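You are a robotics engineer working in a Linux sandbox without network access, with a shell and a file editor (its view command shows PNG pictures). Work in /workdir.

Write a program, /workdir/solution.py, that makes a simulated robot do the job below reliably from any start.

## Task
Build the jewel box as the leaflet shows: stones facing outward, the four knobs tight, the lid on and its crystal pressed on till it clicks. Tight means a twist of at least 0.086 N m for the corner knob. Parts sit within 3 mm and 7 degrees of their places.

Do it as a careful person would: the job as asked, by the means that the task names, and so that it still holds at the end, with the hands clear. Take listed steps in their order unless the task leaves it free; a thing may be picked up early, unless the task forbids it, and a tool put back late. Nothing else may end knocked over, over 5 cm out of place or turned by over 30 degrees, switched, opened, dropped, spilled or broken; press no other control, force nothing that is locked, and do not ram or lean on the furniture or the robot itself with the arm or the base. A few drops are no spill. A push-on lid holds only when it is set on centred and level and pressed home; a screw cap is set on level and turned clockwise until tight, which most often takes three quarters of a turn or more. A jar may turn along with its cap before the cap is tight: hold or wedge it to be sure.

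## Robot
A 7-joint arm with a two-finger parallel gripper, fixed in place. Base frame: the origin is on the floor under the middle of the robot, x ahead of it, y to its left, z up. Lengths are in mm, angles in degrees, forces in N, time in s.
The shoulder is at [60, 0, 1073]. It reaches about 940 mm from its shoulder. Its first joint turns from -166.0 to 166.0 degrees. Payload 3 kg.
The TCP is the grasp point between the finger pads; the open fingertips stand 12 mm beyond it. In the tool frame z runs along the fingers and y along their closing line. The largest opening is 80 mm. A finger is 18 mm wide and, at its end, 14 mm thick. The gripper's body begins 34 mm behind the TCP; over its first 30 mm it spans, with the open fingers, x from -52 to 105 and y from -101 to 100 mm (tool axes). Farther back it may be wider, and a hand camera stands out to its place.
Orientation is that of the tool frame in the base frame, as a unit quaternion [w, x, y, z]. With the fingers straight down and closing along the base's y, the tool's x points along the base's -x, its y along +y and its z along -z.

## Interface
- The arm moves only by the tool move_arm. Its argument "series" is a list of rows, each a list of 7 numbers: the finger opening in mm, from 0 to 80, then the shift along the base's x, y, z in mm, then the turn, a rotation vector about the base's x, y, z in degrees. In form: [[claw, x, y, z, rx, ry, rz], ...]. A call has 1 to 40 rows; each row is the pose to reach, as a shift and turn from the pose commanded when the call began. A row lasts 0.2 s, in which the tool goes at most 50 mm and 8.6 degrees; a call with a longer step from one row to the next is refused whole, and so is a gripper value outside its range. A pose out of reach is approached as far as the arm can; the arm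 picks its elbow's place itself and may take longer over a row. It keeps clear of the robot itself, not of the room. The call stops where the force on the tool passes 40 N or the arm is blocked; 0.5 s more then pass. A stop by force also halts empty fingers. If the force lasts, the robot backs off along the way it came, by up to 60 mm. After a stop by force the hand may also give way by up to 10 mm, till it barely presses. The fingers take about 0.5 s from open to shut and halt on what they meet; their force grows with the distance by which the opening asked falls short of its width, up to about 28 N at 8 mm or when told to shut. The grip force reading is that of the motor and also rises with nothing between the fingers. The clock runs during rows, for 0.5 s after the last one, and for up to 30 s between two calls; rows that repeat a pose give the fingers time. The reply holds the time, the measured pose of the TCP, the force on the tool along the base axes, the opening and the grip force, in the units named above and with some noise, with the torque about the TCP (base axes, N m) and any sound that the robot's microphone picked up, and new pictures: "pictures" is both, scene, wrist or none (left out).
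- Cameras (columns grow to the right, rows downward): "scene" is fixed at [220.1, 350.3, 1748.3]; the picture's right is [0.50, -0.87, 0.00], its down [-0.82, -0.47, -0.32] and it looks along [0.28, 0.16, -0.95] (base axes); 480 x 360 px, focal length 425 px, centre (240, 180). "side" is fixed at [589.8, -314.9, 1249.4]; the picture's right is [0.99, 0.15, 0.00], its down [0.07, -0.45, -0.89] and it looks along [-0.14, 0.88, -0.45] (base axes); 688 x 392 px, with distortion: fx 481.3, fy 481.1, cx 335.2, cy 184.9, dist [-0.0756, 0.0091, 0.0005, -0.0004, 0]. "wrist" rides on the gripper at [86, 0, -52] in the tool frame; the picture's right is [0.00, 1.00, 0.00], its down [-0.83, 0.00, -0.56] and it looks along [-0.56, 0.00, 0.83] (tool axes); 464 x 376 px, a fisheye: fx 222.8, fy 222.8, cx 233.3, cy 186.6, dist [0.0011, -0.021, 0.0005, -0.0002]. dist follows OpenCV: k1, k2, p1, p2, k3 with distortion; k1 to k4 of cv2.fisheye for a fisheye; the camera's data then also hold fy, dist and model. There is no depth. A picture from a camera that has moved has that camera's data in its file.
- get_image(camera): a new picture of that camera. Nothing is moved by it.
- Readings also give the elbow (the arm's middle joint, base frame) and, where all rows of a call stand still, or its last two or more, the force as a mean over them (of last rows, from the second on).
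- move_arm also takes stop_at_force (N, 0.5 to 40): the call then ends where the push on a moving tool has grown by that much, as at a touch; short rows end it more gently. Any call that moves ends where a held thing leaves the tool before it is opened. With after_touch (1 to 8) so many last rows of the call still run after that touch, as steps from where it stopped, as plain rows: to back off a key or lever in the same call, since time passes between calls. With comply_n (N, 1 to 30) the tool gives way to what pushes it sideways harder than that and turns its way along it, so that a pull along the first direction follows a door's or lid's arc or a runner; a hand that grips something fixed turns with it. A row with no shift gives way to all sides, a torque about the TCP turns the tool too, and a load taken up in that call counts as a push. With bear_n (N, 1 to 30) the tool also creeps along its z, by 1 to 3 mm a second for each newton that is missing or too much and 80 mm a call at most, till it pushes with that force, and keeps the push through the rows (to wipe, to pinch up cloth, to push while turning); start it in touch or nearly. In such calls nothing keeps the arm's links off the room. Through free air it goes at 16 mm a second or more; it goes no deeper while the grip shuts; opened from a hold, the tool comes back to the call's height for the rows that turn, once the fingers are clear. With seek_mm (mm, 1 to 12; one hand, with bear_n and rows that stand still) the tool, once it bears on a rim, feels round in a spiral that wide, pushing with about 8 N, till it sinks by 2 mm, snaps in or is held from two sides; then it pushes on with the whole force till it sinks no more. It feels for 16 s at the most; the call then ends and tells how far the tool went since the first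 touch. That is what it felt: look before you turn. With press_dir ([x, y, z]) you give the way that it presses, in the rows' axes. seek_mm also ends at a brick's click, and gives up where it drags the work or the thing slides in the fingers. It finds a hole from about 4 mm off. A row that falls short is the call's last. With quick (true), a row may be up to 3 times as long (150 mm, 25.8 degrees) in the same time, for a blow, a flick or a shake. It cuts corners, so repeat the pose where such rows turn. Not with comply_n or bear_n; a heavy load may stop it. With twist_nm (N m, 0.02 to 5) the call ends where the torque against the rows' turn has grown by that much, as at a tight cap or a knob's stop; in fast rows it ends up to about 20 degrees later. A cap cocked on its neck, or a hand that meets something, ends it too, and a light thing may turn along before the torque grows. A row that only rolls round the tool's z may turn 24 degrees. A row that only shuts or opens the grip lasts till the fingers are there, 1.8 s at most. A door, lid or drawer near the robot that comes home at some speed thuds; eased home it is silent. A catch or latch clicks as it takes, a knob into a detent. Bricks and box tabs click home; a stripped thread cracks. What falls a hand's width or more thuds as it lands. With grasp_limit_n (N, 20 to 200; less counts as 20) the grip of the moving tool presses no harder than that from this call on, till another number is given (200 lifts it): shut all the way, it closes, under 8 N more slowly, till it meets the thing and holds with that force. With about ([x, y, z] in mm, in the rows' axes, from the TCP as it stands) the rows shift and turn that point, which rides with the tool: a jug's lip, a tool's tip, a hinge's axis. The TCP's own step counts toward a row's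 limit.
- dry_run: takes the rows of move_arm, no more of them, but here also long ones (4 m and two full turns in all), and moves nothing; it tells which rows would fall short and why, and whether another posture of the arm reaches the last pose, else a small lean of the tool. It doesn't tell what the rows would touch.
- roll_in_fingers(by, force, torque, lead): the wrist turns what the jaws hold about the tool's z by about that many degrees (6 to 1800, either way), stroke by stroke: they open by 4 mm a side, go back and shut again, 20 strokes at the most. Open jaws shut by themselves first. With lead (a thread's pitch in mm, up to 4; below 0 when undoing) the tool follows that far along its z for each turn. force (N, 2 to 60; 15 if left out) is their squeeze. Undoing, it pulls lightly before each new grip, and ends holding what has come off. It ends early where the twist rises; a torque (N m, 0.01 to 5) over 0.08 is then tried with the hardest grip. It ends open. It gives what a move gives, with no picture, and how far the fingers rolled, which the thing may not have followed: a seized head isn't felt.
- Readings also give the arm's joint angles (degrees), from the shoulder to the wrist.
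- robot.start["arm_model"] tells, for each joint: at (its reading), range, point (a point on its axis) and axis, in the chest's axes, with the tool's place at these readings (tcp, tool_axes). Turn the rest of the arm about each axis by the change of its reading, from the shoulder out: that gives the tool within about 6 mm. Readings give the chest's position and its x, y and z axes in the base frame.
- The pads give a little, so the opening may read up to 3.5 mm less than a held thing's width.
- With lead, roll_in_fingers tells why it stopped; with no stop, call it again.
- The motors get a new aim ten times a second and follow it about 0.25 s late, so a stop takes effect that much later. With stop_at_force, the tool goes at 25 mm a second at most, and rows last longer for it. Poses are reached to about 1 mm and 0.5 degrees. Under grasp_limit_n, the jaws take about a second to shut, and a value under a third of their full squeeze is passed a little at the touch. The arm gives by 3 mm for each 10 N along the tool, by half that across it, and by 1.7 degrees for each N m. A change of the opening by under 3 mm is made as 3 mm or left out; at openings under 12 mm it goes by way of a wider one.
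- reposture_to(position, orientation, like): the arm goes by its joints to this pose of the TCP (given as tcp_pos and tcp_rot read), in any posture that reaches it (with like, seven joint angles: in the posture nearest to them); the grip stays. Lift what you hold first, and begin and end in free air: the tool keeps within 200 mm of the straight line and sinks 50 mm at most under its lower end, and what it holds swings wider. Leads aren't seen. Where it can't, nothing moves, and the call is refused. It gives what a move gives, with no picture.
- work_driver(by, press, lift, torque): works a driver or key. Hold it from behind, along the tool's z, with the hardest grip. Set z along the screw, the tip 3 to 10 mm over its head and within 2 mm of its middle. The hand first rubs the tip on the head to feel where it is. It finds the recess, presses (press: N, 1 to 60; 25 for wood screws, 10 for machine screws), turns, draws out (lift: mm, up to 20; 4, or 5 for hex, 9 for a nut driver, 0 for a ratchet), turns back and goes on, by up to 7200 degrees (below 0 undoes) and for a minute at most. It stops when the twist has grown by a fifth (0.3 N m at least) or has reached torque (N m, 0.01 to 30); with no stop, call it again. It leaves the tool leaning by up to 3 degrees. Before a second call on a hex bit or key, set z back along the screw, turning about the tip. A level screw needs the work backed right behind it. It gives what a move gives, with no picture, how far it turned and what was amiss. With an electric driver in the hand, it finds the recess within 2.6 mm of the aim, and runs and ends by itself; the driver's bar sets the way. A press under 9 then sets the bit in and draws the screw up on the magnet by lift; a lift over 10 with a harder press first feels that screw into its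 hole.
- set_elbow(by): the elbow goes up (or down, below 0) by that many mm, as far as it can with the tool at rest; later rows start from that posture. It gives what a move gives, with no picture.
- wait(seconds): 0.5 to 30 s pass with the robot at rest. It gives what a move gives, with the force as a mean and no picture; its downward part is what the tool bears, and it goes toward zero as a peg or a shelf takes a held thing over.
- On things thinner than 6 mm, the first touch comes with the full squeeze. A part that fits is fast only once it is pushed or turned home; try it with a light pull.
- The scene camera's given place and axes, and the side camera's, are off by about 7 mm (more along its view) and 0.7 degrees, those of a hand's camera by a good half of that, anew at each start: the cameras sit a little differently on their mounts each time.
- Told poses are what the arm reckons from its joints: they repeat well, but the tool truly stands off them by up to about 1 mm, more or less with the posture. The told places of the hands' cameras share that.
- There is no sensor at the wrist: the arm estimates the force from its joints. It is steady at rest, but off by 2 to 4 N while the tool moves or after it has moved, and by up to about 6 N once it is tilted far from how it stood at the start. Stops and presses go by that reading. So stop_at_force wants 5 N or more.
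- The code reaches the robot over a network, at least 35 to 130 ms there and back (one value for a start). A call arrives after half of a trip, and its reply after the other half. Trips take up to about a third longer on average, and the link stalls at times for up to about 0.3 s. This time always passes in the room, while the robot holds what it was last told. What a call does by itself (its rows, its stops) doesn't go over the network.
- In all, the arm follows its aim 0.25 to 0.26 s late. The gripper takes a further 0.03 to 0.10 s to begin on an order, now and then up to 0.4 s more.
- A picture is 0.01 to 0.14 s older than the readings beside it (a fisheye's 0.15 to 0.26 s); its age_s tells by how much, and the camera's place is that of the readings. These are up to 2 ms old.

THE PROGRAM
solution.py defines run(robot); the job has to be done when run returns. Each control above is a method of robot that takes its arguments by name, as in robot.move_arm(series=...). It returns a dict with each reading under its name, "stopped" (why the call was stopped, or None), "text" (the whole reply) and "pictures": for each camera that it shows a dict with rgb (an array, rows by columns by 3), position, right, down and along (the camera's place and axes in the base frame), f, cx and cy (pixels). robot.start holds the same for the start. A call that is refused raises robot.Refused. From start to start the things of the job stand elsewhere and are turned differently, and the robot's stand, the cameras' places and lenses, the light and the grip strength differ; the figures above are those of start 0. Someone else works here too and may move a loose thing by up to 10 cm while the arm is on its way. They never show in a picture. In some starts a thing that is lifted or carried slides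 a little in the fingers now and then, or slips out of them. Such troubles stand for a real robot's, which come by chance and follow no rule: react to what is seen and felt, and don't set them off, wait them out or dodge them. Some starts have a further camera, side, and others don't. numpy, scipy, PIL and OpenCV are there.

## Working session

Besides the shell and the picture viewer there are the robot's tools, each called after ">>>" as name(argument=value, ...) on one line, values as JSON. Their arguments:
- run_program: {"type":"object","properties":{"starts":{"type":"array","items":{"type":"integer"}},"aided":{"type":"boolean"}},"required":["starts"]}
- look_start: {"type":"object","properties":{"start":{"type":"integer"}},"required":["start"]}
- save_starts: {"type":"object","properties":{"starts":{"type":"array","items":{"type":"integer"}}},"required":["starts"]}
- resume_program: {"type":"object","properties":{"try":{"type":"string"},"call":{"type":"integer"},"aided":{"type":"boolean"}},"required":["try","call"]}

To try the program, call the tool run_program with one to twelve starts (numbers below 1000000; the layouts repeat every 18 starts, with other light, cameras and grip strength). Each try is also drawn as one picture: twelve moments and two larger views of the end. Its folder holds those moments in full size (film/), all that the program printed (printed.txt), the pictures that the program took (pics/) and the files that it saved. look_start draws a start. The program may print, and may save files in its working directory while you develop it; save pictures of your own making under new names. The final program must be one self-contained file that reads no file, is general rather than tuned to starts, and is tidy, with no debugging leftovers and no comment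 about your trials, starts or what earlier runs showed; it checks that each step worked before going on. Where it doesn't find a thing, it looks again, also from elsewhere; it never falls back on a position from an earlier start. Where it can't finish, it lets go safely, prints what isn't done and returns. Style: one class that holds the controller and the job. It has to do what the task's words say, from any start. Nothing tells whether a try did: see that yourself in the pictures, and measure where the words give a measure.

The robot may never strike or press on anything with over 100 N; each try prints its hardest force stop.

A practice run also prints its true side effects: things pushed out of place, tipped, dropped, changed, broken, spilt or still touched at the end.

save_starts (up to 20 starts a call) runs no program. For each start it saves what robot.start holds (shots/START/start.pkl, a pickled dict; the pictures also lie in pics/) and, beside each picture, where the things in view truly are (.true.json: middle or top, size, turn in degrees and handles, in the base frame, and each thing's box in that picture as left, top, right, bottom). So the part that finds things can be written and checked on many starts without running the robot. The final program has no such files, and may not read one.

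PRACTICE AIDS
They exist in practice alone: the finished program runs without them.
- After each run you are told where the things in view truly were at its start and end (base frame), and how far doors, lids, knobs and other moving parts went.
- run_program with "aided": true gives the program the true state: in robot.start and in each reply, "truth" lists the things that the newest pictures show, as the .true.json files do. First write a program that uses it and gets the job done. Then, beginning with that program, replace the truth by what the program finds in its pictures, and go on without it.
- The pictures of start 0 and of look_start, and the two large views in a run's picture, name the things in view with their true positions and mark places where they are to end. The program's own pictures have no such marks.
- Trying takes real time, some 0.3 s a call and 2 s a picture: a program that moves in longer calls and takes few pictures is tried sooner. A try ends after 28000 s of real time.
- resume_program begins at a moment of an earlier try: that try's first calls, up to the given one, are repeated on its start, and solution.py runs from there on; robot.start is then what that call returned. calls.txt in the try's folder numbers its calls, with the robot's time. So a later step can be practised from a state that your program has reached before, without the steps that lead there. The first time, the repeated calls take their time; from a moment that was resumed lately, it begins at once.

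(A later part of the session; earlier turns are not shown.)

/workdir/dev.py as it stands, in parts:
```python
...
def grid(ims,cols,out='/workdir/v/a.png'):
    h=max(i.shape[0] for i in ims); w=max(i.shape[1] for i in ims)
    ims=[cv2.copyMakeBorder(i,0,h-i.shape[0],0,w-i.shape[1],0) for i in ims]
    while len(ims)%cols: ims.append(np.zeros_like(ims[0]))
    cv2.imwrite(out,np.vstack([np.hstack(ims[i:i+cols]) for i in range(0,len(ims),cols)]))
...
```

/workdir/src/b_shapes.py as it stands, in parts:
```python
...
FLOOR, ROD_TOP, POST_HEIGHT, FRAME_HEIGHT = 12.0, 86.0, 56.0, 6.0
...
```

```bash
cd /workdir && ls && wc -l src/*.py x2.py dev.py && cat src/a_geom.py src/b_shapes.py
```

```text
dev.py
e1.py
e2.py
e3.py
e4.py
lst.py
m0.pkl
m0z.pkl
mk.sh
mont.py
pics
runs
shots
solution.py
src
start0
t1.py
t2.py
t3.py
v
x2.py
xlib.py
   94 src/a_geom.py
  100 src/b_shapes.py
  184 src/c_vision.py
   65 src/d_arm.py
   34 x2.py
   38 dev.py
  515 total
"""Builds the jewel box: posts, panels, dividers, frame, knobs, lid and crystal, in the leaflet's order.

Lengths are in mm and angles in degrees. A pose is a 4 x 4 matrix. Every part has a shape whose origin is the
middle of its foot; parts are found by colour and then measured by fitting that shape to the wrist pictures.
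"""
import itertools
from types import SimpleNamespace as Record

import cv2
import numpy as np
from scipy import ndimage
from scipy.spatial import ConvexHull
from scipy.spatial.transform import Rotation

X, Y, Z = np.eye(3)


# ---------------------------------------------------------------- poses

def unit(v):
    v = np.asarray(v, float)
    return v / np.maximum(np.linalg.norm(v, axis=-1, keepdims=True), 1e-9)


def pose(position=(0, 0, 0), axes=None):
    T = np.eye(4)
    T[:3, 3] = position
    if axes is not None:
        T[:3, :3] = axes
    return T


def shift(x=0.0, y=0.0, z=0.0):
    return pose((x, y, z))


def turn(axis, degrees):
    return pose(axes=Rotation.from_rotvec(np.asarray(axis, float) * degrees, degrees=True).as_matrix())


def inverse(T):
    return pose(-T[:3, :3].T @ T[:3, 3], T[:3, :3].T)


def apply(T, points):
    return np.asarray(points, float) @ T[:3, :3].T + T[:3, 3]


def rotvec(T):
    return Rotation.from_matrix(T[:3, :3]).as_rotvec(degrees=True)


def nudged(T, step):
    """The pose shifted by step[:3] and turned about its own origin by step[3:], both in the outer axes."""
    return pose(T[:3, 3] + step[:3], turn(step[3:], 1)[:3, :3] @ T[:3, :3])


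def difference(T, U):
    """The step for which nudged(U, step) is T."""
    return np.r_[T[:3, 3] - U[:3, 3], rotvec(T @ inverse(U))]


def distance(T, U):
    return float(np.linalg.norm(T[:3, 3] - U[:3, 3]))


def angle_between(a, b):
    return float(np.degrees(np.arccos(np.clip(unit(a) @ unit(b), -1, 1))))


def bearing(v):
    return float(np.degrees(np.arctan2(v[1], v[0])))


def wrap(degrees, period=360):
    return (degrees + period / 2) % period - period / 2


def flat(x, y, z, yaw):
    return shift(x, y, z) @ turn(Z, yaw)


def aligned(T, axis, direction):
    """The pose after the least turn about its origin that lays its own axis along the direction."""
    now = T[:3, :3] @ axis
    pivot = np.cross(now, direction)
    if np.linalg.norm(pivot) < 1e-6:
        pivot = np.cross(now, [0.3, 0.5, 0.8])
    return nudged(T, np.r_[0, 0, 0, unit(pivot) * angle_between(now, direction)])


def tool_pose(position, heading, pitch=0.0):
    """Fingers down and the camera looking toward the heading; a positive pitch lifts the camera."""
    return shift(*position) @ turn(Z, heading) @ turn(Y, pitch + 180)


# ---------------------------------------------------------------- shapes

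def corners(x, y, z):
    """Corners of a box; each argument is a (low, high) range or a width about zero."""
    spans = [s if isinstance(s, tuple) else (-s / 2, s / 2) for s in (x, y, z)]
    return np.array(list(itertools.product(*spans)), float)


def lathe(profile, sides=16, at=(0, 0)):
    angles = np.arange(sides) * 2 * np.pi / sides
    return np.array([(at[0] + r * np.cos(a), at[1] + r * np.sin(a), z) for r, z in profile for a in angles])


def rectangle(x, y, at=(0, 0)):
    return np.array([(-x, -y), (x, -y), (x, y), (-x, y)]) / 2 + at


def solid(points, colour, outlined=True):
    """A convex body with its face planes and, for each edge, the two ends and the two face normals."""
    hull = ConvexHull(points)
    edges = []
    for i, neighbours in enumerate(hull.neighbors):
        for k, j in enumerate(neighbours):
            a, b = hull.equations[i, :3], hull.equations[j, :3]
            if i < j and a @ b < 0.9999:
                edges.append([*points[np.delete(hull.simplices[i], k)], a, b])
    return Record(points=points[hull.vertices], planes=np.unique(hull.equations.round(5), axis=0),
                  edges=np.array(edges), colour=colour, outlined=outlined)


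def rim(polygon, z, up=1, hole=False):
    """Edges round a flat face at height z (up is -1 for an underside), or round a hole in it."""
    edges = []
    for a, b in zip(polygon, np.roll(polygon, -1, axis=0)):
        wall = unit([b[1] - a[1], a[0] - b[0], 0]) * (-1 if hole else 1)
        edges.append([(*a, z), (*b, z), Z * up, wall])
    return np.array(edges, float)


def shape(solids, lines=(), step=2.5):
    """Bodies, plus points along their edges and along further (edges, colour) lines, for fitting."""
    samples, colours = [], []
    for edges, colour in [(s.edges, s.colour) for s in solids if s.outlined] + list(lines):
        for a, b, n1, n2 in edges:
            count = max(1, round(np.linalg.norm(b - a) / step))
            for t in (np.arange(count) + 0.5) / count:
                samples.append([a + (b - a) * t, unit(b - a), n1, n2])
                colours.append(colour)
    samples = np.array(samples).reshape(-1, 4, 3)
    points = np.vstack([s.points for s in solids])
    low, high = points.min(0), points.max(0)
    skin = [a + (b - a) * t for s in solids for a, b, _, _ in s.edges
            for t in np.linspace(0, 1, 2 + int(np.linalg.norm(b - a) / 5))]
    return Record(solids=solids, at=samples[:, 0], along=samples[:, 1], n1=samples[:, 2], n2=samples[:, 3],
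                  colours=np.array(colours, int), points=points, middle=(low + high) / 2, size=high - low,
                  radius=np.linalg.norm(high - low) / 2, skin=np.unique(np.round(skin, 1), axis=0))


def depth_inside(body, points):
    """How far each point lies inside a convex body; below zero outside."""
    return -(points @ body.planes[:, :3].T + body.planes[:, 3]).max(1)


def blocks(body, points, eye):
    """Which of the sight lines from the points to the eye pass through the body."""
    start = points @ body.planes[:, :3].T + body.planes[:, 3] + 0.15
    rate = (body.planes[:, :3] @ eye + body.planes[:, 3] + 0.15) - start
    rate = np.where(np.abs(rate) < 1e-9, 1e-9, rate)
    cross = -start / rate
    enter = np.where(rate < 0, cross, 0).max(1)
    leave = np.where(rate > 0, cross, 1).min(1)
    return enter < leave


GOLD, TEAL, PINK, PURPLE, WHITE, FELT, WOOD = range(7)
RODS = [(56, 41), (-56, 41), (-56, -41), (56, -41)]
FLOOR, ROD_TOP, POST_HEIGHT, FRAME_HEIGHT = 12.0, 86.0, 56.0, 6.0
FRAME_TOP = FLOOR + POST_HEIGHT + FRAME_HEIGHT


def frame_shape():
    bars = [corners(132, (y - 9.75, y + 9.75), (0, 6)) for y in (-41.25, 41.25)]
    bars += [corners((x - 9.75, x + 9.75), 102, (0, 6)) for x in (-56.25, 56.25)]
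    holes = [lathe([(3.5, 0)], 8, at)[:, :2] for at in RODS]
    lines = []
    for z, up in ((6, 1), (0, -1)):
        lines += [rim(rectangle(132, 102), z, up), rim(rectangle(93, 63), z, up, True)]
    lines += [rim(hole, 6, 1, True) for hole in holes]
    return shape([solid(bar, GOLD, False) for bar in bars], [(line, GOLD) for line in lines], 3.5)


def base_shape(pad=(47, 32), gap=4.5, high=3, floor=FLOOR):
    bodies = [solid(corners(142, 112, (0, floor)), WHITE)]
    for x, y in RODS:
        span = [tuple(sorted(np.sign(c) * np.array([gap / 2, p]))) for c, p in zip((x, y), pad)]
        bodies.append(solid(corners(*span, (floor, floor + high)), PINK))
        bodies.append(solid(lathe([(2.5, floor + 8), (2.5, ROD_TOP - 1), (1.5, ROD_TOP)], 8, (x, y)), GOLD))
    return shape(bodies, step=4)
```

```bash
cd /workdir && cat src/c_vision.py src/d_arm.py x2.py dev.py
```

```text
# ---------------------------------------------------------------- pictures

def ramp(value, low, high):
    return np.clip((value - low) / (high - low), 0, 1)


def colour_maps(rgb):
    """How much each pixel of a white-balanced picture looks like each material, from 0 to 1."""
    hue, sat, val = cv2.split(cv2.cvtColor(cv2.GaussianBlur(rgb, (0, 0), 0.7), cv2.COLOR_RGB2HSV))

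    def near(centre, width, fade):
        return ramp(np.abs(wrap(hue - centre)), width + fade, width)

    lit = ramp(val, 0.03, 0.07)
    return np.dstack([
        near(45, 13, 10) * ramp(sat, 0.36, 0.55) * lit,
        near(180, 22, 15) * ramp(sat, 0.25, 0.45) * lit,
        near(335, 20, 12) * ramp(sat, 0.18, 0.35) * lit,
        near(272, 28, 15) * ramp(sat, 0.15, 0.32) * lit,
        ramp(sat, 0.3, 0.18) * ramp(val, 0.25, 0.45),
        near(130, 45, 25) * ramp(sat, 0.04, 0.09) * ramp(sat, 0.45, 0.3) * ramp(val, 0.6, 0.45),
        near(32, 15, 15) * ramp(sat, 0.15, 0.3) * lit]).astype(np.float32)


def make_view(picture, gains=(1, 1, 1)):
    axes = np.column_stack([picture[k] for k in ("right", "down", "along")])
    raw = np.asarray(picture["rgb"], np.float32) / 255
    rgb = np.clip(raw * np.float32(gains), 0, 1.5)
    return Record(told=pose(picture["position"], Rotation.from_matrix(axes).as_matrix()), eye=None, raw=raw,
                  rgb=cv2.GaussianBlur(rgb, (0, 0), 0.6), maps=colour_maps(rgb), size=raw.shape[1::-1],
                  focal=np.array([picture["f"], picture.get("fy", picture["f"])]),
                  centre=np.array([picture["cx"], picture["cy"]]), model=picture.get("model"),
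                  dist=picture.get("dist"), hand=[])


def project(view, points):
    local = (points - view.eye[:3, 3]) @ view.eye[:3, :3]
    off = np.maximum(np.hypot(local[..., 0], local[..., 1]), 1e-9)
    if view.model == "fisheye":
        theta = np.minimum(np.arctan2(off, local[..., 2]), 1.6)
        radius = theta * np.polyval([*view.dist[::-1], 1], theta ** 2)
    else:
        radius = off / np.maximum(local[..., 2], 1e-3)
    return local[..., :2] * (radius / off)[..., None] * view.focal + view.centre


def in_picture(view, pixels, border=4):
    inside = (pixels > border).all(-1) & (pixels < np.array(view.size) - 1 - border).all(-1)
    if view.model == "fisheye":
        inside &= np.linalg.norm(pixels - view.centre, axis=-1) < 228 - border
    return inside


def sample(image, pixels):
    flat_pixels = np.clip(pixels, -9, 9999).reshape(-1, 2).astype(np.float32)
    count = len(flat_pixels)
    grid = np.resize(flat_pixels, (count // 1024 + 1, 1024, 2))
    values = cv2.remap(image, grid, None, cv2.INTER_LINEAR, borderMode=cv2.BORDER_REPLICATE)
    return values.reshape(-1, *image.shape[2:])[:count].reshape(*pixels.shape[:-1], *image.shape[2:])


def hidden(view, points, things):
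    """Which points are covered by the hand or by one of the things."""
    eye = view.eye[:3, 3]
    covered = np.zeros(len(points), bool)
    sight = points - eye
    length = np.linalg.norm(sight, axis=1)
    for thing in [*things, *view.hand]:
        to_thing = apply(thing.pose, thing.shape.middle) - eye
        nearest = np.clip(sight @ to_thing / length ** 2, 0, 1)[:, None] * sight
        close = np.flatnonzero(~covered & (np.linalg.norm(nearest - to_thing, axis=1) < thing.shape.radius))
        if len(close):
            back = inverse(thing.pose)
            local, local_eye = apply(back, points[close]), apply(back, eye)
            for body in thing.shape.solids:
                covered[close] |= blocks(body, local, local_eye)
    return covered


def visible_edges(view, thing, others):
    """The shape's edge points that this view should show, with the outward direction in the picture."""
    form, axes = thing.shape, thing.pose[:3, :3]
    at, n1, n2 = apply(thing.pose, form.at), form.n1 @ axes.T, form.n2 @ axes.T
    to_eye = unit(view.eye[:3, 3] - at)
    face1, face2 = (n1 * to_eye).sum(1), (n2 * to_eye).sum(1)
    outline = (face1 > 0) != (face2 > 0)
    crease = (np.minimum(face1, face2) > 0.15) & ((n1 * n2).sum(1) < 0.5)
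    keep = np.flatnonzero((outline | crease) & in_picture(view, project(view, at)))
    keep = keep[~hidden(view, at[keep], [thing, *others])]
    at = at[keep]
    pixels = project(view, at)
    slopes = np.stack([project(view, at + 0.1 * e) - pixels for e in (X, Y, Z)], -1) * 10
    tangent = np.einsum("nij,nj->ni", slopes, form.along[keep] @ axes.T)
    normal = unit(tangent[:, ::-1] * [1, -1])
    slope = np.einsum("ni,nij->nj", normal, slopes)
    sign = np.where((slope * (n1 + n2)[keep]).sum(1) < 0, -1, 1)[:, None]
    return Record(at=at, pixels=pixels, normal=normal * sign, slope=slope * sign, outline=outline[keep],
                  colours=form.colours[keep])


def find_edges(view, edges, reach):
    """For each expected edge point: how many pixels further out the picture shows it, and how clearly."""
    steps = np.arange(-reach - 3, reach + 3.01, 0.5)
    line = edges.pixels[:, None] + edges.normal[:, None] * steps[:, None]
    rgb = sample(view.rgb, line)
    change = np.linalg.norm(rgb[:, 7:-3] - rgb[:, 3:-7], axis=2)
    own = np.zeros(line.shape[:2], np.float32)
    for colour in np.unique(edges.colours):
        rows = edges.colours == colour
        own[rows] = sample(np.ascontiguousarray(view.maps[..., colour]), line[rows])
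    inner, outer = own[:, :-10], own[:, 10:]
    contrast = change / (change + 0.3 * np.linalg.norm(rgb[:, 5:-5], axis=2) + 0.03)
    fitting = np.where(edges.outline[:, None], (0.15 + inner) * (1.3 - outer), 0.1 + 0.6 * np.minimum(inner, outer))
    offsets = steps[6:-6]
    peak = (change[:, 1:-1] >= change[:, :-2]) & (change[:, 1:-1] >= change[:, 2:])
    score = (contrast * fitting)[:, 1:-1] * peak
    best = (score * np.exp(-0.5 * (offsets / reach) ** 2)).argmax(1)
    rows = np.arange(len(best))
    a, b, c = (change[rows, best + k] for k in range(3))
    fine = np.clip(0.25 * (a - c) / np.minimum(a - 2 * b + c, -1e-6), -0.25, 0.25)
    return offsets[best] + fine, np.minimum(score[rows, best] / 0.4, 1)


def edge_equations(view, thing, others, reach):
    """Edge points, the pixels that each moves per mm, the misses in pixels and their weights."""
    edges = visible_edges(view, thing, others)
    if not len(edges.at):
        return edges.at, edges.slope, np.zeros(0), np.zeros(0)
    miss, clarity = find_edges(view, edges, reach)
    return edges.at, edges.slope, miss, clarity / (1 + (miss / (0.35 * reach)) ** 2)


def motion_rows(at, slope, centre):
    return np.hstack([slope, np.radians(np.cross(at - centre, slope))])


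def fit(thing, views, others=(), freedom=(20, 20, 20, 20, 20, 20), reaches=(6, 4, 3, 2, 2, 2)):
    """Moves the thing's pose onto the edges in the views. Returns the share of its edges that were found.

    freedom is how far the pose may be expected to go along and about the outer axes.
    """
    first = thing.pose
    prior = np.diag(1 / np.square(freedom))
    quality = 0.0
    for reach in reaches:
        normal, right = prior.copy(), -prior @ difference(thing.pose, first)
        found = total = 0
        for view in views:
            at, slope, miss, weight = edge_equations(view, thing, others, reach)
            rows = motion_rows(at, slope, thing.pose[:3, 3])
            normal += rows.T @ (rows * weight[:, None])
            right += rows.T @ (weight * miss)
            found, total = found + weight.sum(), total + len(weight)
        thing.pose = nudged(thing.pose, np.linalg.solve(normal, right))
        quality = found / max(total, 15 * len(views))
    return quality


def fit_mount(mount, things, views, others=(), reaches=(8, 6, 4, 3, 2, 2, 2, 2)):
    """Fits the camera's true place on its told one, together with things that stand level in all views."""
    size = 6 + 6 * len(things)
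    prior = np.diag(1 / np.square([4, 4, 6, 0.6, 0.6, 0.6] + [30, 30, 30, 0.02, 0.02, 30] * len(things)))
    for reach in reaches:
        normal, right = prior.copy(), np.zeros(size)
        right[:6] = -prior[:6, :6] @ difference(mount, np.eye(4))
        for view in views:
            view.eye = view.told @ mount
            for k, thing in enumerate(things):
                rest = [t for t in (*things, *others) if t is not thing]
                at, slope, miss, weight = edge_equations(view, thing, rest, reach)
                rows = np.zeros((len(at), size))
                rows[:, :6] = -motion_rows(at, slope, view.eye[:3, 3]) @ np.kron(np.eye(2), view.told[:3, :3])
                rows[:, 6 + 6 * k:12 + 6 * k] = motion_rows(at, slope, thing.pose[:3, 3])
                normal += rows.T @ (rows * weight[:, None])
                right += rows.T @ (weight * miss)
        step = np.linalg.solve(normal, right)
        mount = nudged(mount, step[:6])
        for k, thing in enumerate(things):
            thing.pose = nudged(thing.pose, step[6 + 6 * k:12 + 6 * k])
    for view in views:
        view.eye = view.told @ mount
    return mount


# ---------------------------------------------------------------- kinematics

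def reported_pose(reply):
    return pose(reply["tcp_pos"], Rotation.from_quat(np.roll(reply["tcp_rot"], -1)).as_matrix())


def make_arm(start):
    model = start["arm_model"]
    chest = pose(start["chest position"], np.array(start["chest axes"]).T)
    axes = unit(np.array(model["axis"]) @ chest[:3, :3].T)
    cross = np.array([np.cross(np.eye(3), a) for a in axes])
    return Record(at=np.array(model["at"]), limits=np.array(model["range"]), axes=axes, cross=cross,
                  points=apply(chest, model["point"]), tool=reported_pose(start))


def forward(arm, joints):
    """The tool's pose, and each joint's point and axis."""
    angles = np.radians(joints - arm.at)[:, None, None]
    turns = np.eye(3) + np.sin(angles) * arm.cross + (1 - np.cos(angles)) * (arm.cross @ arm.cross)
    R, t, points, axes = np.eye(3), np.zeros(3), [], []
    for spin, point, axis in zip(turns, arm.points, arm.axes):
        points.append(R @ point + t)
        axes.append(R @ axis)
        R = R @ spin
        t = points[-1] - R @ point
    return pose(t, R) @ arm.tool, np.array(points), np.array(axes)


def heading_of(T):
    return bearing(-aligned(T, Z, -Z)[:3, 0])


def joints_for(arm, T):
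    """Joint angles that reach the pose with the elbow up and some room to every limit, or None."""
    azimuth = bearing(T[:3, 3] - 150 * T[:3, 2] - arm.points[0])
    joints = np.array([azimuth, 10, 0, 115, 0, 55, wrap(azimuth - heading_of(T))])
    moving = [0, 1, 3, 4, 5, 6]
    for _ in range(25):
        now, points, axes = forward(arm, joints)
        error = difference(T, now) * [1, 1, 1, 4, 4, 4]
        if np.linalg.norm(error) < 0.5:
            break
        slopes = np.hstack([np.radians(np.cross(axes, now[:3, 3] - points)), 4 * axes])[moving]
        step = np.linalg.solve(slopes @ slopes.T + 0.02 * np.eye(6), slopes @ error)
        joints[moving] += step * min(1, 25 / np.abs(step).max())
    else:
        return None
    joints[6] = arm.limits[6].mean() + wrap(joints[6] - arm.limits[6].mean())
    room = np.minimum(joints - arm.limits[:, 0], arm.limits[:, 1] - joints)
    return joints if (room > [8, 8, 8, 32, 8, 8, 12]).all() else None


def glide(start, end, roll=None, step=45.0):
    """Poses from start to end, each at most a row apart; roll picks the way round about the fingers' axis."""
    leans = [rotvec(T @ inverse(aligned(T, Z, -Z))) for T in (start, end)]
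    first = heading_of(start)
    swing = wrap(heading_of(end) - first)
    if roll is not None:
        swing += 360 * round((roll - swing) / 360)
    angle = abs(swing) + np.linalg.norm(leans[1] - leans[0])
    count = int(max(1, np.ceil(distance(start, end) / step), np.ceil(angle / 8.3)))
    return [nudged(tool_pose((1 - t) * start[:3, 3] + t * end[:3, 3], first + t * swing),
                   np.r_[0, 0, 0, (1 - t) * leans[0] + t * leans[1]]) for t in np.arange(1, count + 1) / count]

import pickle
class Rig:
    def __init__(self, robot):
        self.robot=robot; self.reply=robot.start; self.arm=make_arm(robot.start); self.aim=reported_pose(robot.start); self.opening=80; self.log=[]
    def follow(self, poses, opening=None, **options):
        self.opening=self.opening if opening is None else opening
        for i in range(0,len(poses),20):
            part=poses[i:i+20]
            o=self.reply=self.robot.move_arm(series=[[self.opening,*map(float,difference(T,self.aim))] for T in part],**(options if i+20>=len(poses) else {}))
            if o['stopped'] or 'out of reach' in o['text']:
                print('STOP',o['text']); self.aim=reported_pose(o); return False
            self.aim=part[-1]
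        return True
    def go(self,T,name=None):
        q=joints_for(self.arm,T)
        if q is None: print('no ik',name); return
        now=np.array(self.reply['joint angles']); here=reported_pose(self.reply)
        q0=joints_for(self.arm,here)
        roll=(q[0]-q[6])-(now[0]+now[2]*0.9-now[6])
        self.follow(glide(self.aim,T,roll)+[T,T],**({'pictures':'wrist'} if name else {}))
        print(name,q.round(),np.round(self.reply['joint angles']),difference(reported_pose(self.reply),T).round(1))
        if name:
            l=self.reply; self.log.append(dict(name=name,cam='wrist',pic=l['pictures']['wrist'],p=l['tcp_pos'],q=l['tcp_rot'],j=l['joint angles'],opening=l['opening'],aim=T,truth=l.get('truth')))
def run(robot):
    r=Rig(robot); T=robot.start['truth']
    f=[t for t in T if t['name']=='top frame'][0]; b=[t for t in T if t['name']=='marble base'][0]
    M=flat(*f['centre'][:2],748,f['yaw'])@shift(-293.5,-70,0)
    for i,(x,y,z,h,p) in enumerate([(-240,-70,250,90,10),(0,-70,250,90,10),(240,-70,250,90,10),(200,20,230,170,10),(-200,20,230,10,10)]):
        r.go(M@tool_pose((x,y,z),h,p),'sv%d'%i)
    c=np.array(b['centre'][:2]); az=bearing(c-[60,0])
    for i,h in enumerate([-75,15,105,190]):
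        r.go(tool_pose((*c,748+125),az+h),'cal%d'%i)
    pickle.dump(r.log,open('log.pkl','wb'))
import glob,pickle,sys,os
for f in sorted(glob.glob('/workdir/src/*.py')): exec(compile(open(f).read(),f,'exec'))
np.set_printoptions(precision=2,suppress=True,linewidth=150)
def draw(view,things,sc=3,crop=None,res=True,label=''):
    im=cv2.resize((np.clip(view.rgb,0,1)*255).astype(np.uint8)[:,:,::-1],None,fx=sc,fy=sc,interpolation=cv2.INTER_CUBIC)
    for t in things:
        e=visible_edges(view,t,[o for o in things if o is not t])
        for p,o in zip(e.pixels,e.outline):
            cv2.circle(im,tuple(int(round(c*16)) for c in (p+.5)*sc-.5),12,(0,255,0) if o else (255,255,0),-1,cv2.LINE_AA,4)
    if crop is not None:
        c,r=crop; c=project(view,np.array(c,float)) if len(c)==3 else np.array(c)
        im=cv2.getRectSubPix(im,(int(2*r*sc),int(2*r*sc)),tuple(map(float,np.clip(c,0,np.array(view.size)-1)*sc)))
    cv2.putText(im,label,(3,12),0,.45,(0,255,255),1)
    return im
def grid(ims,cols,out='/workdir/v/a.png'):
    h=max(i.shape[0] for i in ims); w=max(i.shape[1] for i in ims)
    ims=[cv2.copyMakeBorder(i,0,h-i.shape[0],0,w-i.shape[1],0) for i in ims]
    while len(ims)%cols: ims.append(np.zeros_like(ims[0]))
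    cv2.imwrite(out,np.vstack([np.hstack(ims[i:i+cols]) for i in range(0,len(ims),cols)]))
def ortho(view,T,xr,yr,z,sc):
    xs=np.arange(xr[0],xr[1],1/sc); ys=np.arange(yr[1],yr[0],-1/sc)
    P=np.stack([*np.meshgrid(xs,ys),np.full((len(ys),len(xs)),z)],-1)
    return (np.clip(sample(view.rgb,project(view,apply(T,P))),0,1)*255).astype(np.uint8)[:,:,::-1].copy()
def show(T): return np.r_[T[:3,3],bearing(T[:3,0]),angle_between(T[:3,2],Z)]
def tune(builder,params,T,views,others=(),free=(9,9,.01,.01,.01,9),steps=(1,.5,.25,.12),reach=3):
    params=dict(params); th=Record(shape=builder(**params),pose=T)
    def score(p):
        t=Record(shape=builder(**p),pose=th.pose); w=np.concatenate([edge_equations(v,t,others,reach)[3] for v in views]); return w.mean()
    for st in steps:
        fit(th,views,others,free,(4,3,2,2)); best=score(params)
        for k in params:
            for sg in (1,-1):
                for _ in range(8):
                    p=dict(params); p[k]+=sg*st; s=score(p)
                    if s>best: best,params=s,p
                    else: break
        th.shape=builder(**params)
    print({k:round(v,2) for k,v in params.items()},round(best,3),show(th.pose)); return th
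```

View /workdir/start0/pics/000_scene.png

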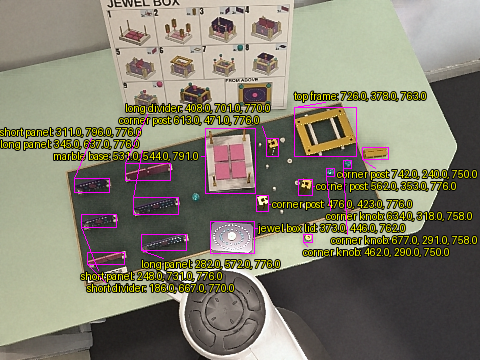

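```bash
cd /workdir && python - <<'E'
import re
s=open('src/d_arm.py').read()
s=s.replace("""    room = np.minimum(joints - arm.limits[:, 0], arm.limits[:, 1] - joints)
    return joints if (room > [8, 8, 8, 32, 8, 8, 12]).all() else None""","""    low, high = arm.limits[:, 0] + [8, 8, 8, 32, 8, 8, 12], arm.limits[:, 1] - [8, 8, 8, 6, 8, 8, 12]
    return joints if ((low < joints) & (joints < high)).all() else None""")
open('src/d_arm.py','w').write(s)
s=open('src/b_shapes.py').read()
s=s.replace("FLOOR, ROD_TOP, POST_HEIGHT, FRAME_HEIGHT = 12.0,","FLOOR, ROD_TOP, POST_HEIGHT, FRAME_HEIGHT = 16.0,")
s=s.replace("pad=(47, 32), gap=4.5, high=3","pad=(44, 37.5), gap=5.5, high=6")
open('src/b_shapes.py','w').write(s)
E
cat src/*.py x2.py > solution.py; cat lst.py; python - <<'E'
import pickle
s=pickle.load(open('/workdir/shots/0/start.pkl','rb'))
print(s.keys()); print(s['arm_model']); print(s['text'][:1500])
E
cat shots/0/*scene*.true.json shots/0/pics/*scene*.true.json 2>/dev/null | head -c 1500; ls shots/0 shots/0/pics; cat t3.py
```

```text
import pickle,json,glob,numpy as np
for i in range(18):
  s=pickle.load(open(f'shots/{i}/start.pkl','rb'))
  T={}
  for f in glob.glob(f'shots/{i}/pics/*.true.json'):
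    for t in json.load(open(f))['things']: T[(t['name'],tuple(t['centre']))]=t
  fr=[t for t in T.values() if t['name']=='top frame'][0]
  a=np.radians(fr['yaw']);R=np.array([[np.cos(a),np.sin(a)],[-np.sin(a),np.cos(a)]])
  print('==',i,s['tcp_pos'],s['joint angles'],'chest',s['chest position'],list(s['pictures']),'frame',fr['centre'],fr['yaw'])
  for t in T.values():
    if 'panel' in t['name'] or 'divider' in t['name'] or 'frame' in t['name']:
      if i>1 and t['yaw']==fr['yaw'] and t['tilt']==0: continue
    loc=R@(np.array(t['centre'][:2])-fr['centre'][:2])
    print('  ',t['name'],t['centre'],'loc',loc.round(),'yaw',t['yaw'],'rel',(t['yaw']-fr['yaw']+180)%360-180,'tilt',t['tilt'],t['foot_top_z'],'r=%d'%np.hypot(t['centre'][0]-60,t['centre'][1]), {k:v for k,v in t.items() if k not in('name','centre','size','yaw','tilt','foot_top_z','box')} or '')
dict_keys(['stopped', 'text', 'time', 'tcp_pos', 'tcp_rot', 'wrist_force', 'ft_torque', 'opening', 'finger_force', 'joint angles', 'elbow', 'chest position', 'chest axes', 'pictures', 'arm_model'])
{'at': [65.42, -28.54, 0.79, 143.53, 0.4, 64.86, 65.83], 'range': [[-164.0, 164.0], [-99.0, 99.0], [-164.0, 164.0], [6.0, 174.0], [-164.0, 164.0], [-33.0, 179.0], [-209.0, 119.0]], 'point': [[60.0, 0.0, 0.0], [60.0, 0.0, 0.0], [-2.8, -137.3, 277.6], [26.3, -70.9, 317.0], [181.9, 279.0, 229.5], [181.9, 279.0, 229.5], [217.9, 359.5, 122.8]], 'axis': [[0.0, 0.0, 1.0], [-0.9094, 0.416, 0.0], [-0.1987, -0.4345, 0.8785], [-0.9143, 0.4049, -0.0066], [0.3696, 0.8276, -0.4225], [-0.9131, 0.4076, -0.0003], [0.0013, 0.0023, -1.0]], 'slides': [False, False, False, False, False, False, False], 'tcp': [218.0, 359.8, 22.8], 'tool_axes': [[-1.0, -0.002, -0.0013], [-0.002, 1.0, 0.0023], [0.0013, 0.0023, -1.0]]}
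time: 0.0
tcp_pos: [218.0, 359.8, 1095.8]
tcp_rot: [0.001, -0.001, 1.0, 0.001]
wrist_force: [0.0, 0.0, 0.0]
ft_torque: [0.0, 0.0, 0.0]
opening: 80.0
finger_force: 0.1
joint angles: [65.4, -28.5, 0.8, 143.5, 0.4, 64.9, 65.8]
elbow: [26.2, -71.1, 1390.1]
chest position: [0.1, 0.1, 1073.1]
chest axes: [[1.0, 0.0002, 0.0], [-0.0002, 1.0, 0.0], [0.0, 0.0, 1.0]]
{"time_s": 0.0, "things": [{"name": "marble base", "centre": [531.0, 544.0, 791.0], "size": [142.0, 112.0, 86.0], "yaw": -145.0, "tilt": 0, "foot_top_z": [748.0, 834.0], "box": [205, 128, 255, 193]}, {"name": "corner post", "centre": [613.0, 471.0, 776.0], "size": [20.0, 20.0, 56.0], "yaw": 47.0, "tilt": 0, "foot_top_z": [748.0, 804.0], "box": [266, 138, 278, 156]}, {"name": "corner post", "centre": [562.0, 353.0, 776.0], "size": [20.0, 20.0, 56.0], "yaw": 106.0, "tilt": 0, "foot_top_z": [748.0, 804.0], "box": [298, 179, 312, 195]}, {"name": "corner post", "centre": [476.0, 423.0, 776.0], "size": [20.0, 20.0, 56.0], "yaw": -133.0, "tilt": 0, "foot_top_z": [748.0, 804.0], "box": [256, 195, 268, 211]}, {"name": "corner post", "centre": [742.0, 240.0, 750.0], "size": [20.0, 20.0, 56.0], "yaw": 171.0, "tilt": 90, "foot_top_z": [740.0, 760.0], "box": [362, 147, 388, 159]}, {"name": "long panel", "centre": [282.0, 572.0, 776.0], "size": [99.0, 4.0, 55.0], "yaw": -44.0, "tilt": 0, "foot_top_z": [748.0, 803.0], "box": [141, 234, 186, 250]}, {"name": "short panel", "centre": [248.0, 731.0, 776.0], "size": [69.0, 4.0, 55.0], "yaw": -44.0, "tilt": 0, "foot_top_z": [748.0, 803.0], "box": [81, 214, 116, 227]}, {"name": "long panel", "centre": [345.0, 637.0, 776.0], "size": [99.0, 4.0, 55.0], "yaw": -44.0, "tilt": 0, "foot_top_z": [748.0, 803.0], "box": [133, 197, 178, 214]}, {"name": "short panel", "centre": [311.0, 796.0, 776.0],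 "size": [69.0, 4.0, 55.0], "yaw": -44.0, "tilt": 0, "foot_shots/0:
pics
start.pkl

shots/0/pics:
000_scene.json
000_scene.png
000_scene.true.json
000_side.json
000_side.png
000_side.true.json
000_wrist.json
000_wrist.png
000_wrist.true.json
from dev import *
L={l['name']:l for l in pickle.load(open('runs/004_start0/log.pkl','rb'))}
ims=[]
for n in ['knob_a','crystal_a','lid_f']:
    im=L[n]['pic']['rgb'][:,:,::-1]; c=cv2.resize(im[85:285,240:440],None,fx=2.6,fy=2.6,interpolation=cv2.INTER_CUBIC)
    for k in range(0,200,10): cv2.line(c,(0,int(k*2.6)),(6 if k%50 else 14,int(k*2.6)),(0,255,255)); cv2.line(c,(int(k*2.6),0),(int(k*2.6),6 if k%50 else 14),(0,255,255))
    ims.append(c)
L={l['name']:l for l in pickle.load(open('runs/005_start0/log.pkl','rb'))}
m=pickle.load(open('m0z.pkl','rb'))
for n,c in [('frame46',(135,265)),('lid_pre',(180,265)),('frame136',(330,265))]:
    v=make_view(L[n]['pic']); v.eye=v.told@m; q=L[n]['q']; T=pose(L[n]['p'],Rotation.from_quat([*q[1:],q[0]]).as_matrix()); o=L[n]['opening']/2
    th=[Record(pose=T,shape=shape([solid(corners(18,tuple(sorted((s*o,s*(o+9)))),(-8,10.5)),FELT),solid(corners(18,tuple(sorted((s*(o+9),s*(o+14)))),(-8,10.5)),FELT)],step=1.5)) for s in (1,-1)]
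    ims.append(draw(v,th,5,(c,52)))
    print(difference(inverse(T)@v.told,shift(86.3,0,-52)@pose(axes=np.array([[0,1,0],[-.8265,0,-.563],[-.563,0,.8265]]).T)))
grid(ims,3)
```

```bash
cd /workdir && python - <<'E'
from dev import *
L=pickle.load(open('runs/007_start0/log.pkl','rb'))
ims=[np.ascontiguousarray(l['pic']['rgb'][:,:,::-1]) for l in L]
print([l['name'] for l in L]); print({k:v for k,v in L[0]['pic'].items() if k!='rgb'})
grid(ims,3)
E
```

```text
['sv0', 'sv1', 'sv2', 'sv3', 'sv4', 'cal0', 'cal1', 'cal2', 'cal3']
{'position': array([ 191.9,  592.4, 1063.9]), 'right': array([-0.72,  0.69,  0.  ]), 'down': array([0.63, 0.66, 0.41]), 'along': array([ 0.28,  0.3 , -0.91]), 'f': 222.8, 'cx': 233.3, 'cy': 186.6, 'fy': 222.8, 'dist': array([ 0.  , -0.02,  0.  , -0.  ]), 'model': 'fisheye', 'age_s': 0.191}
```

View /workdir/v/a.png

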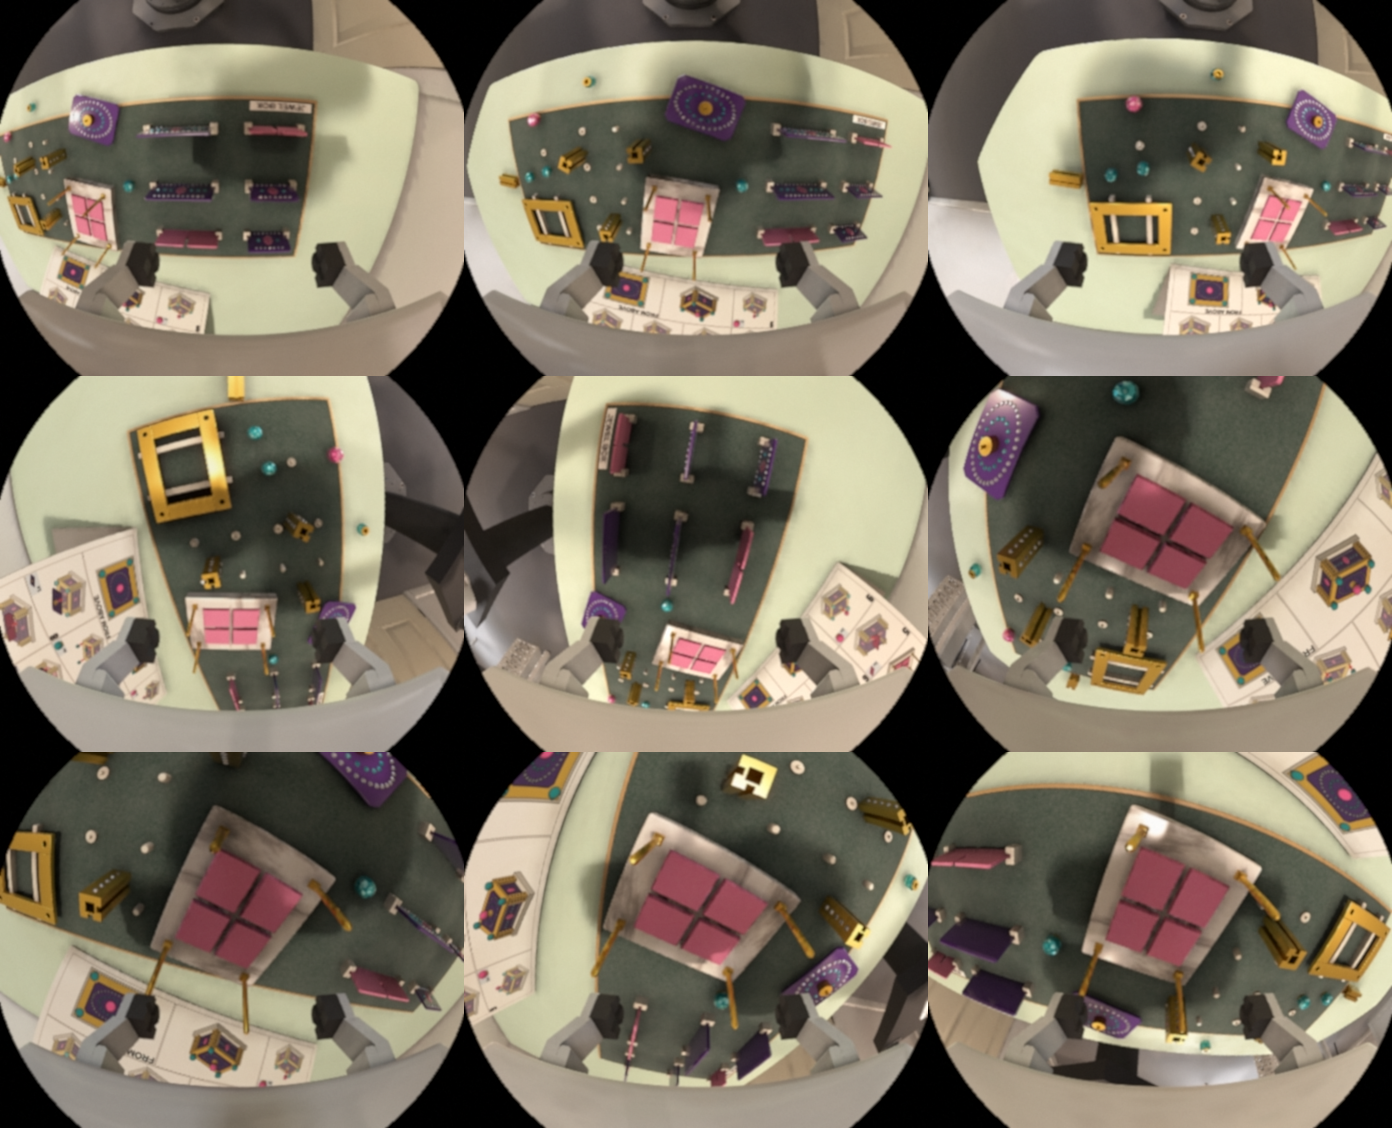

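```bash
cd /workdir && python mont.py v/a.png 5 0.62 $(for i in $(seq 0 17); do echo shots/$i/pics/000_scene.png; done); cat mont.py | head -20
```

```text
import sys,cv2,numpy as np
out=sys.argv[1]; cols=int(sys.argv[2]); sc=float(sys.argv[3]); ims=[]
for f in sys.argv[4:]:
    crop=None
    if '@' in f: f,c=f.split('@'); crop=list(map(int,c.split(',')))
    im=cv2.imread(f)
    if crop: im=im[crop[1]:crop[3],crop[0]:crop[2]]
    im=cv2.resize(im,None,fx=sc,fy=sc,interpolation=cv2.INTER_CUBIC if sc>=1 else cv2.INTER_AREA)
    cv2.putText(im,f.split('/')[-1][:-4],(3,12),0,.45,(0,255,255),1); ims.append(im)
h=max(i.shape[0] for i in ims); w=max(i.shape[1] for i in ims)
ims=[cv2.copyMakeBorder(i,0,h-i.shape[0],0,w-i.shape[1],0) for i in ims]
while len(ims)%cols: ims.append(np.zeros_like(ims[0]))
cv2.imwrite(out,np.vstack([np.hstack(ims[i:i+cols]) for i in range(0,len(ims),cols)]))
```

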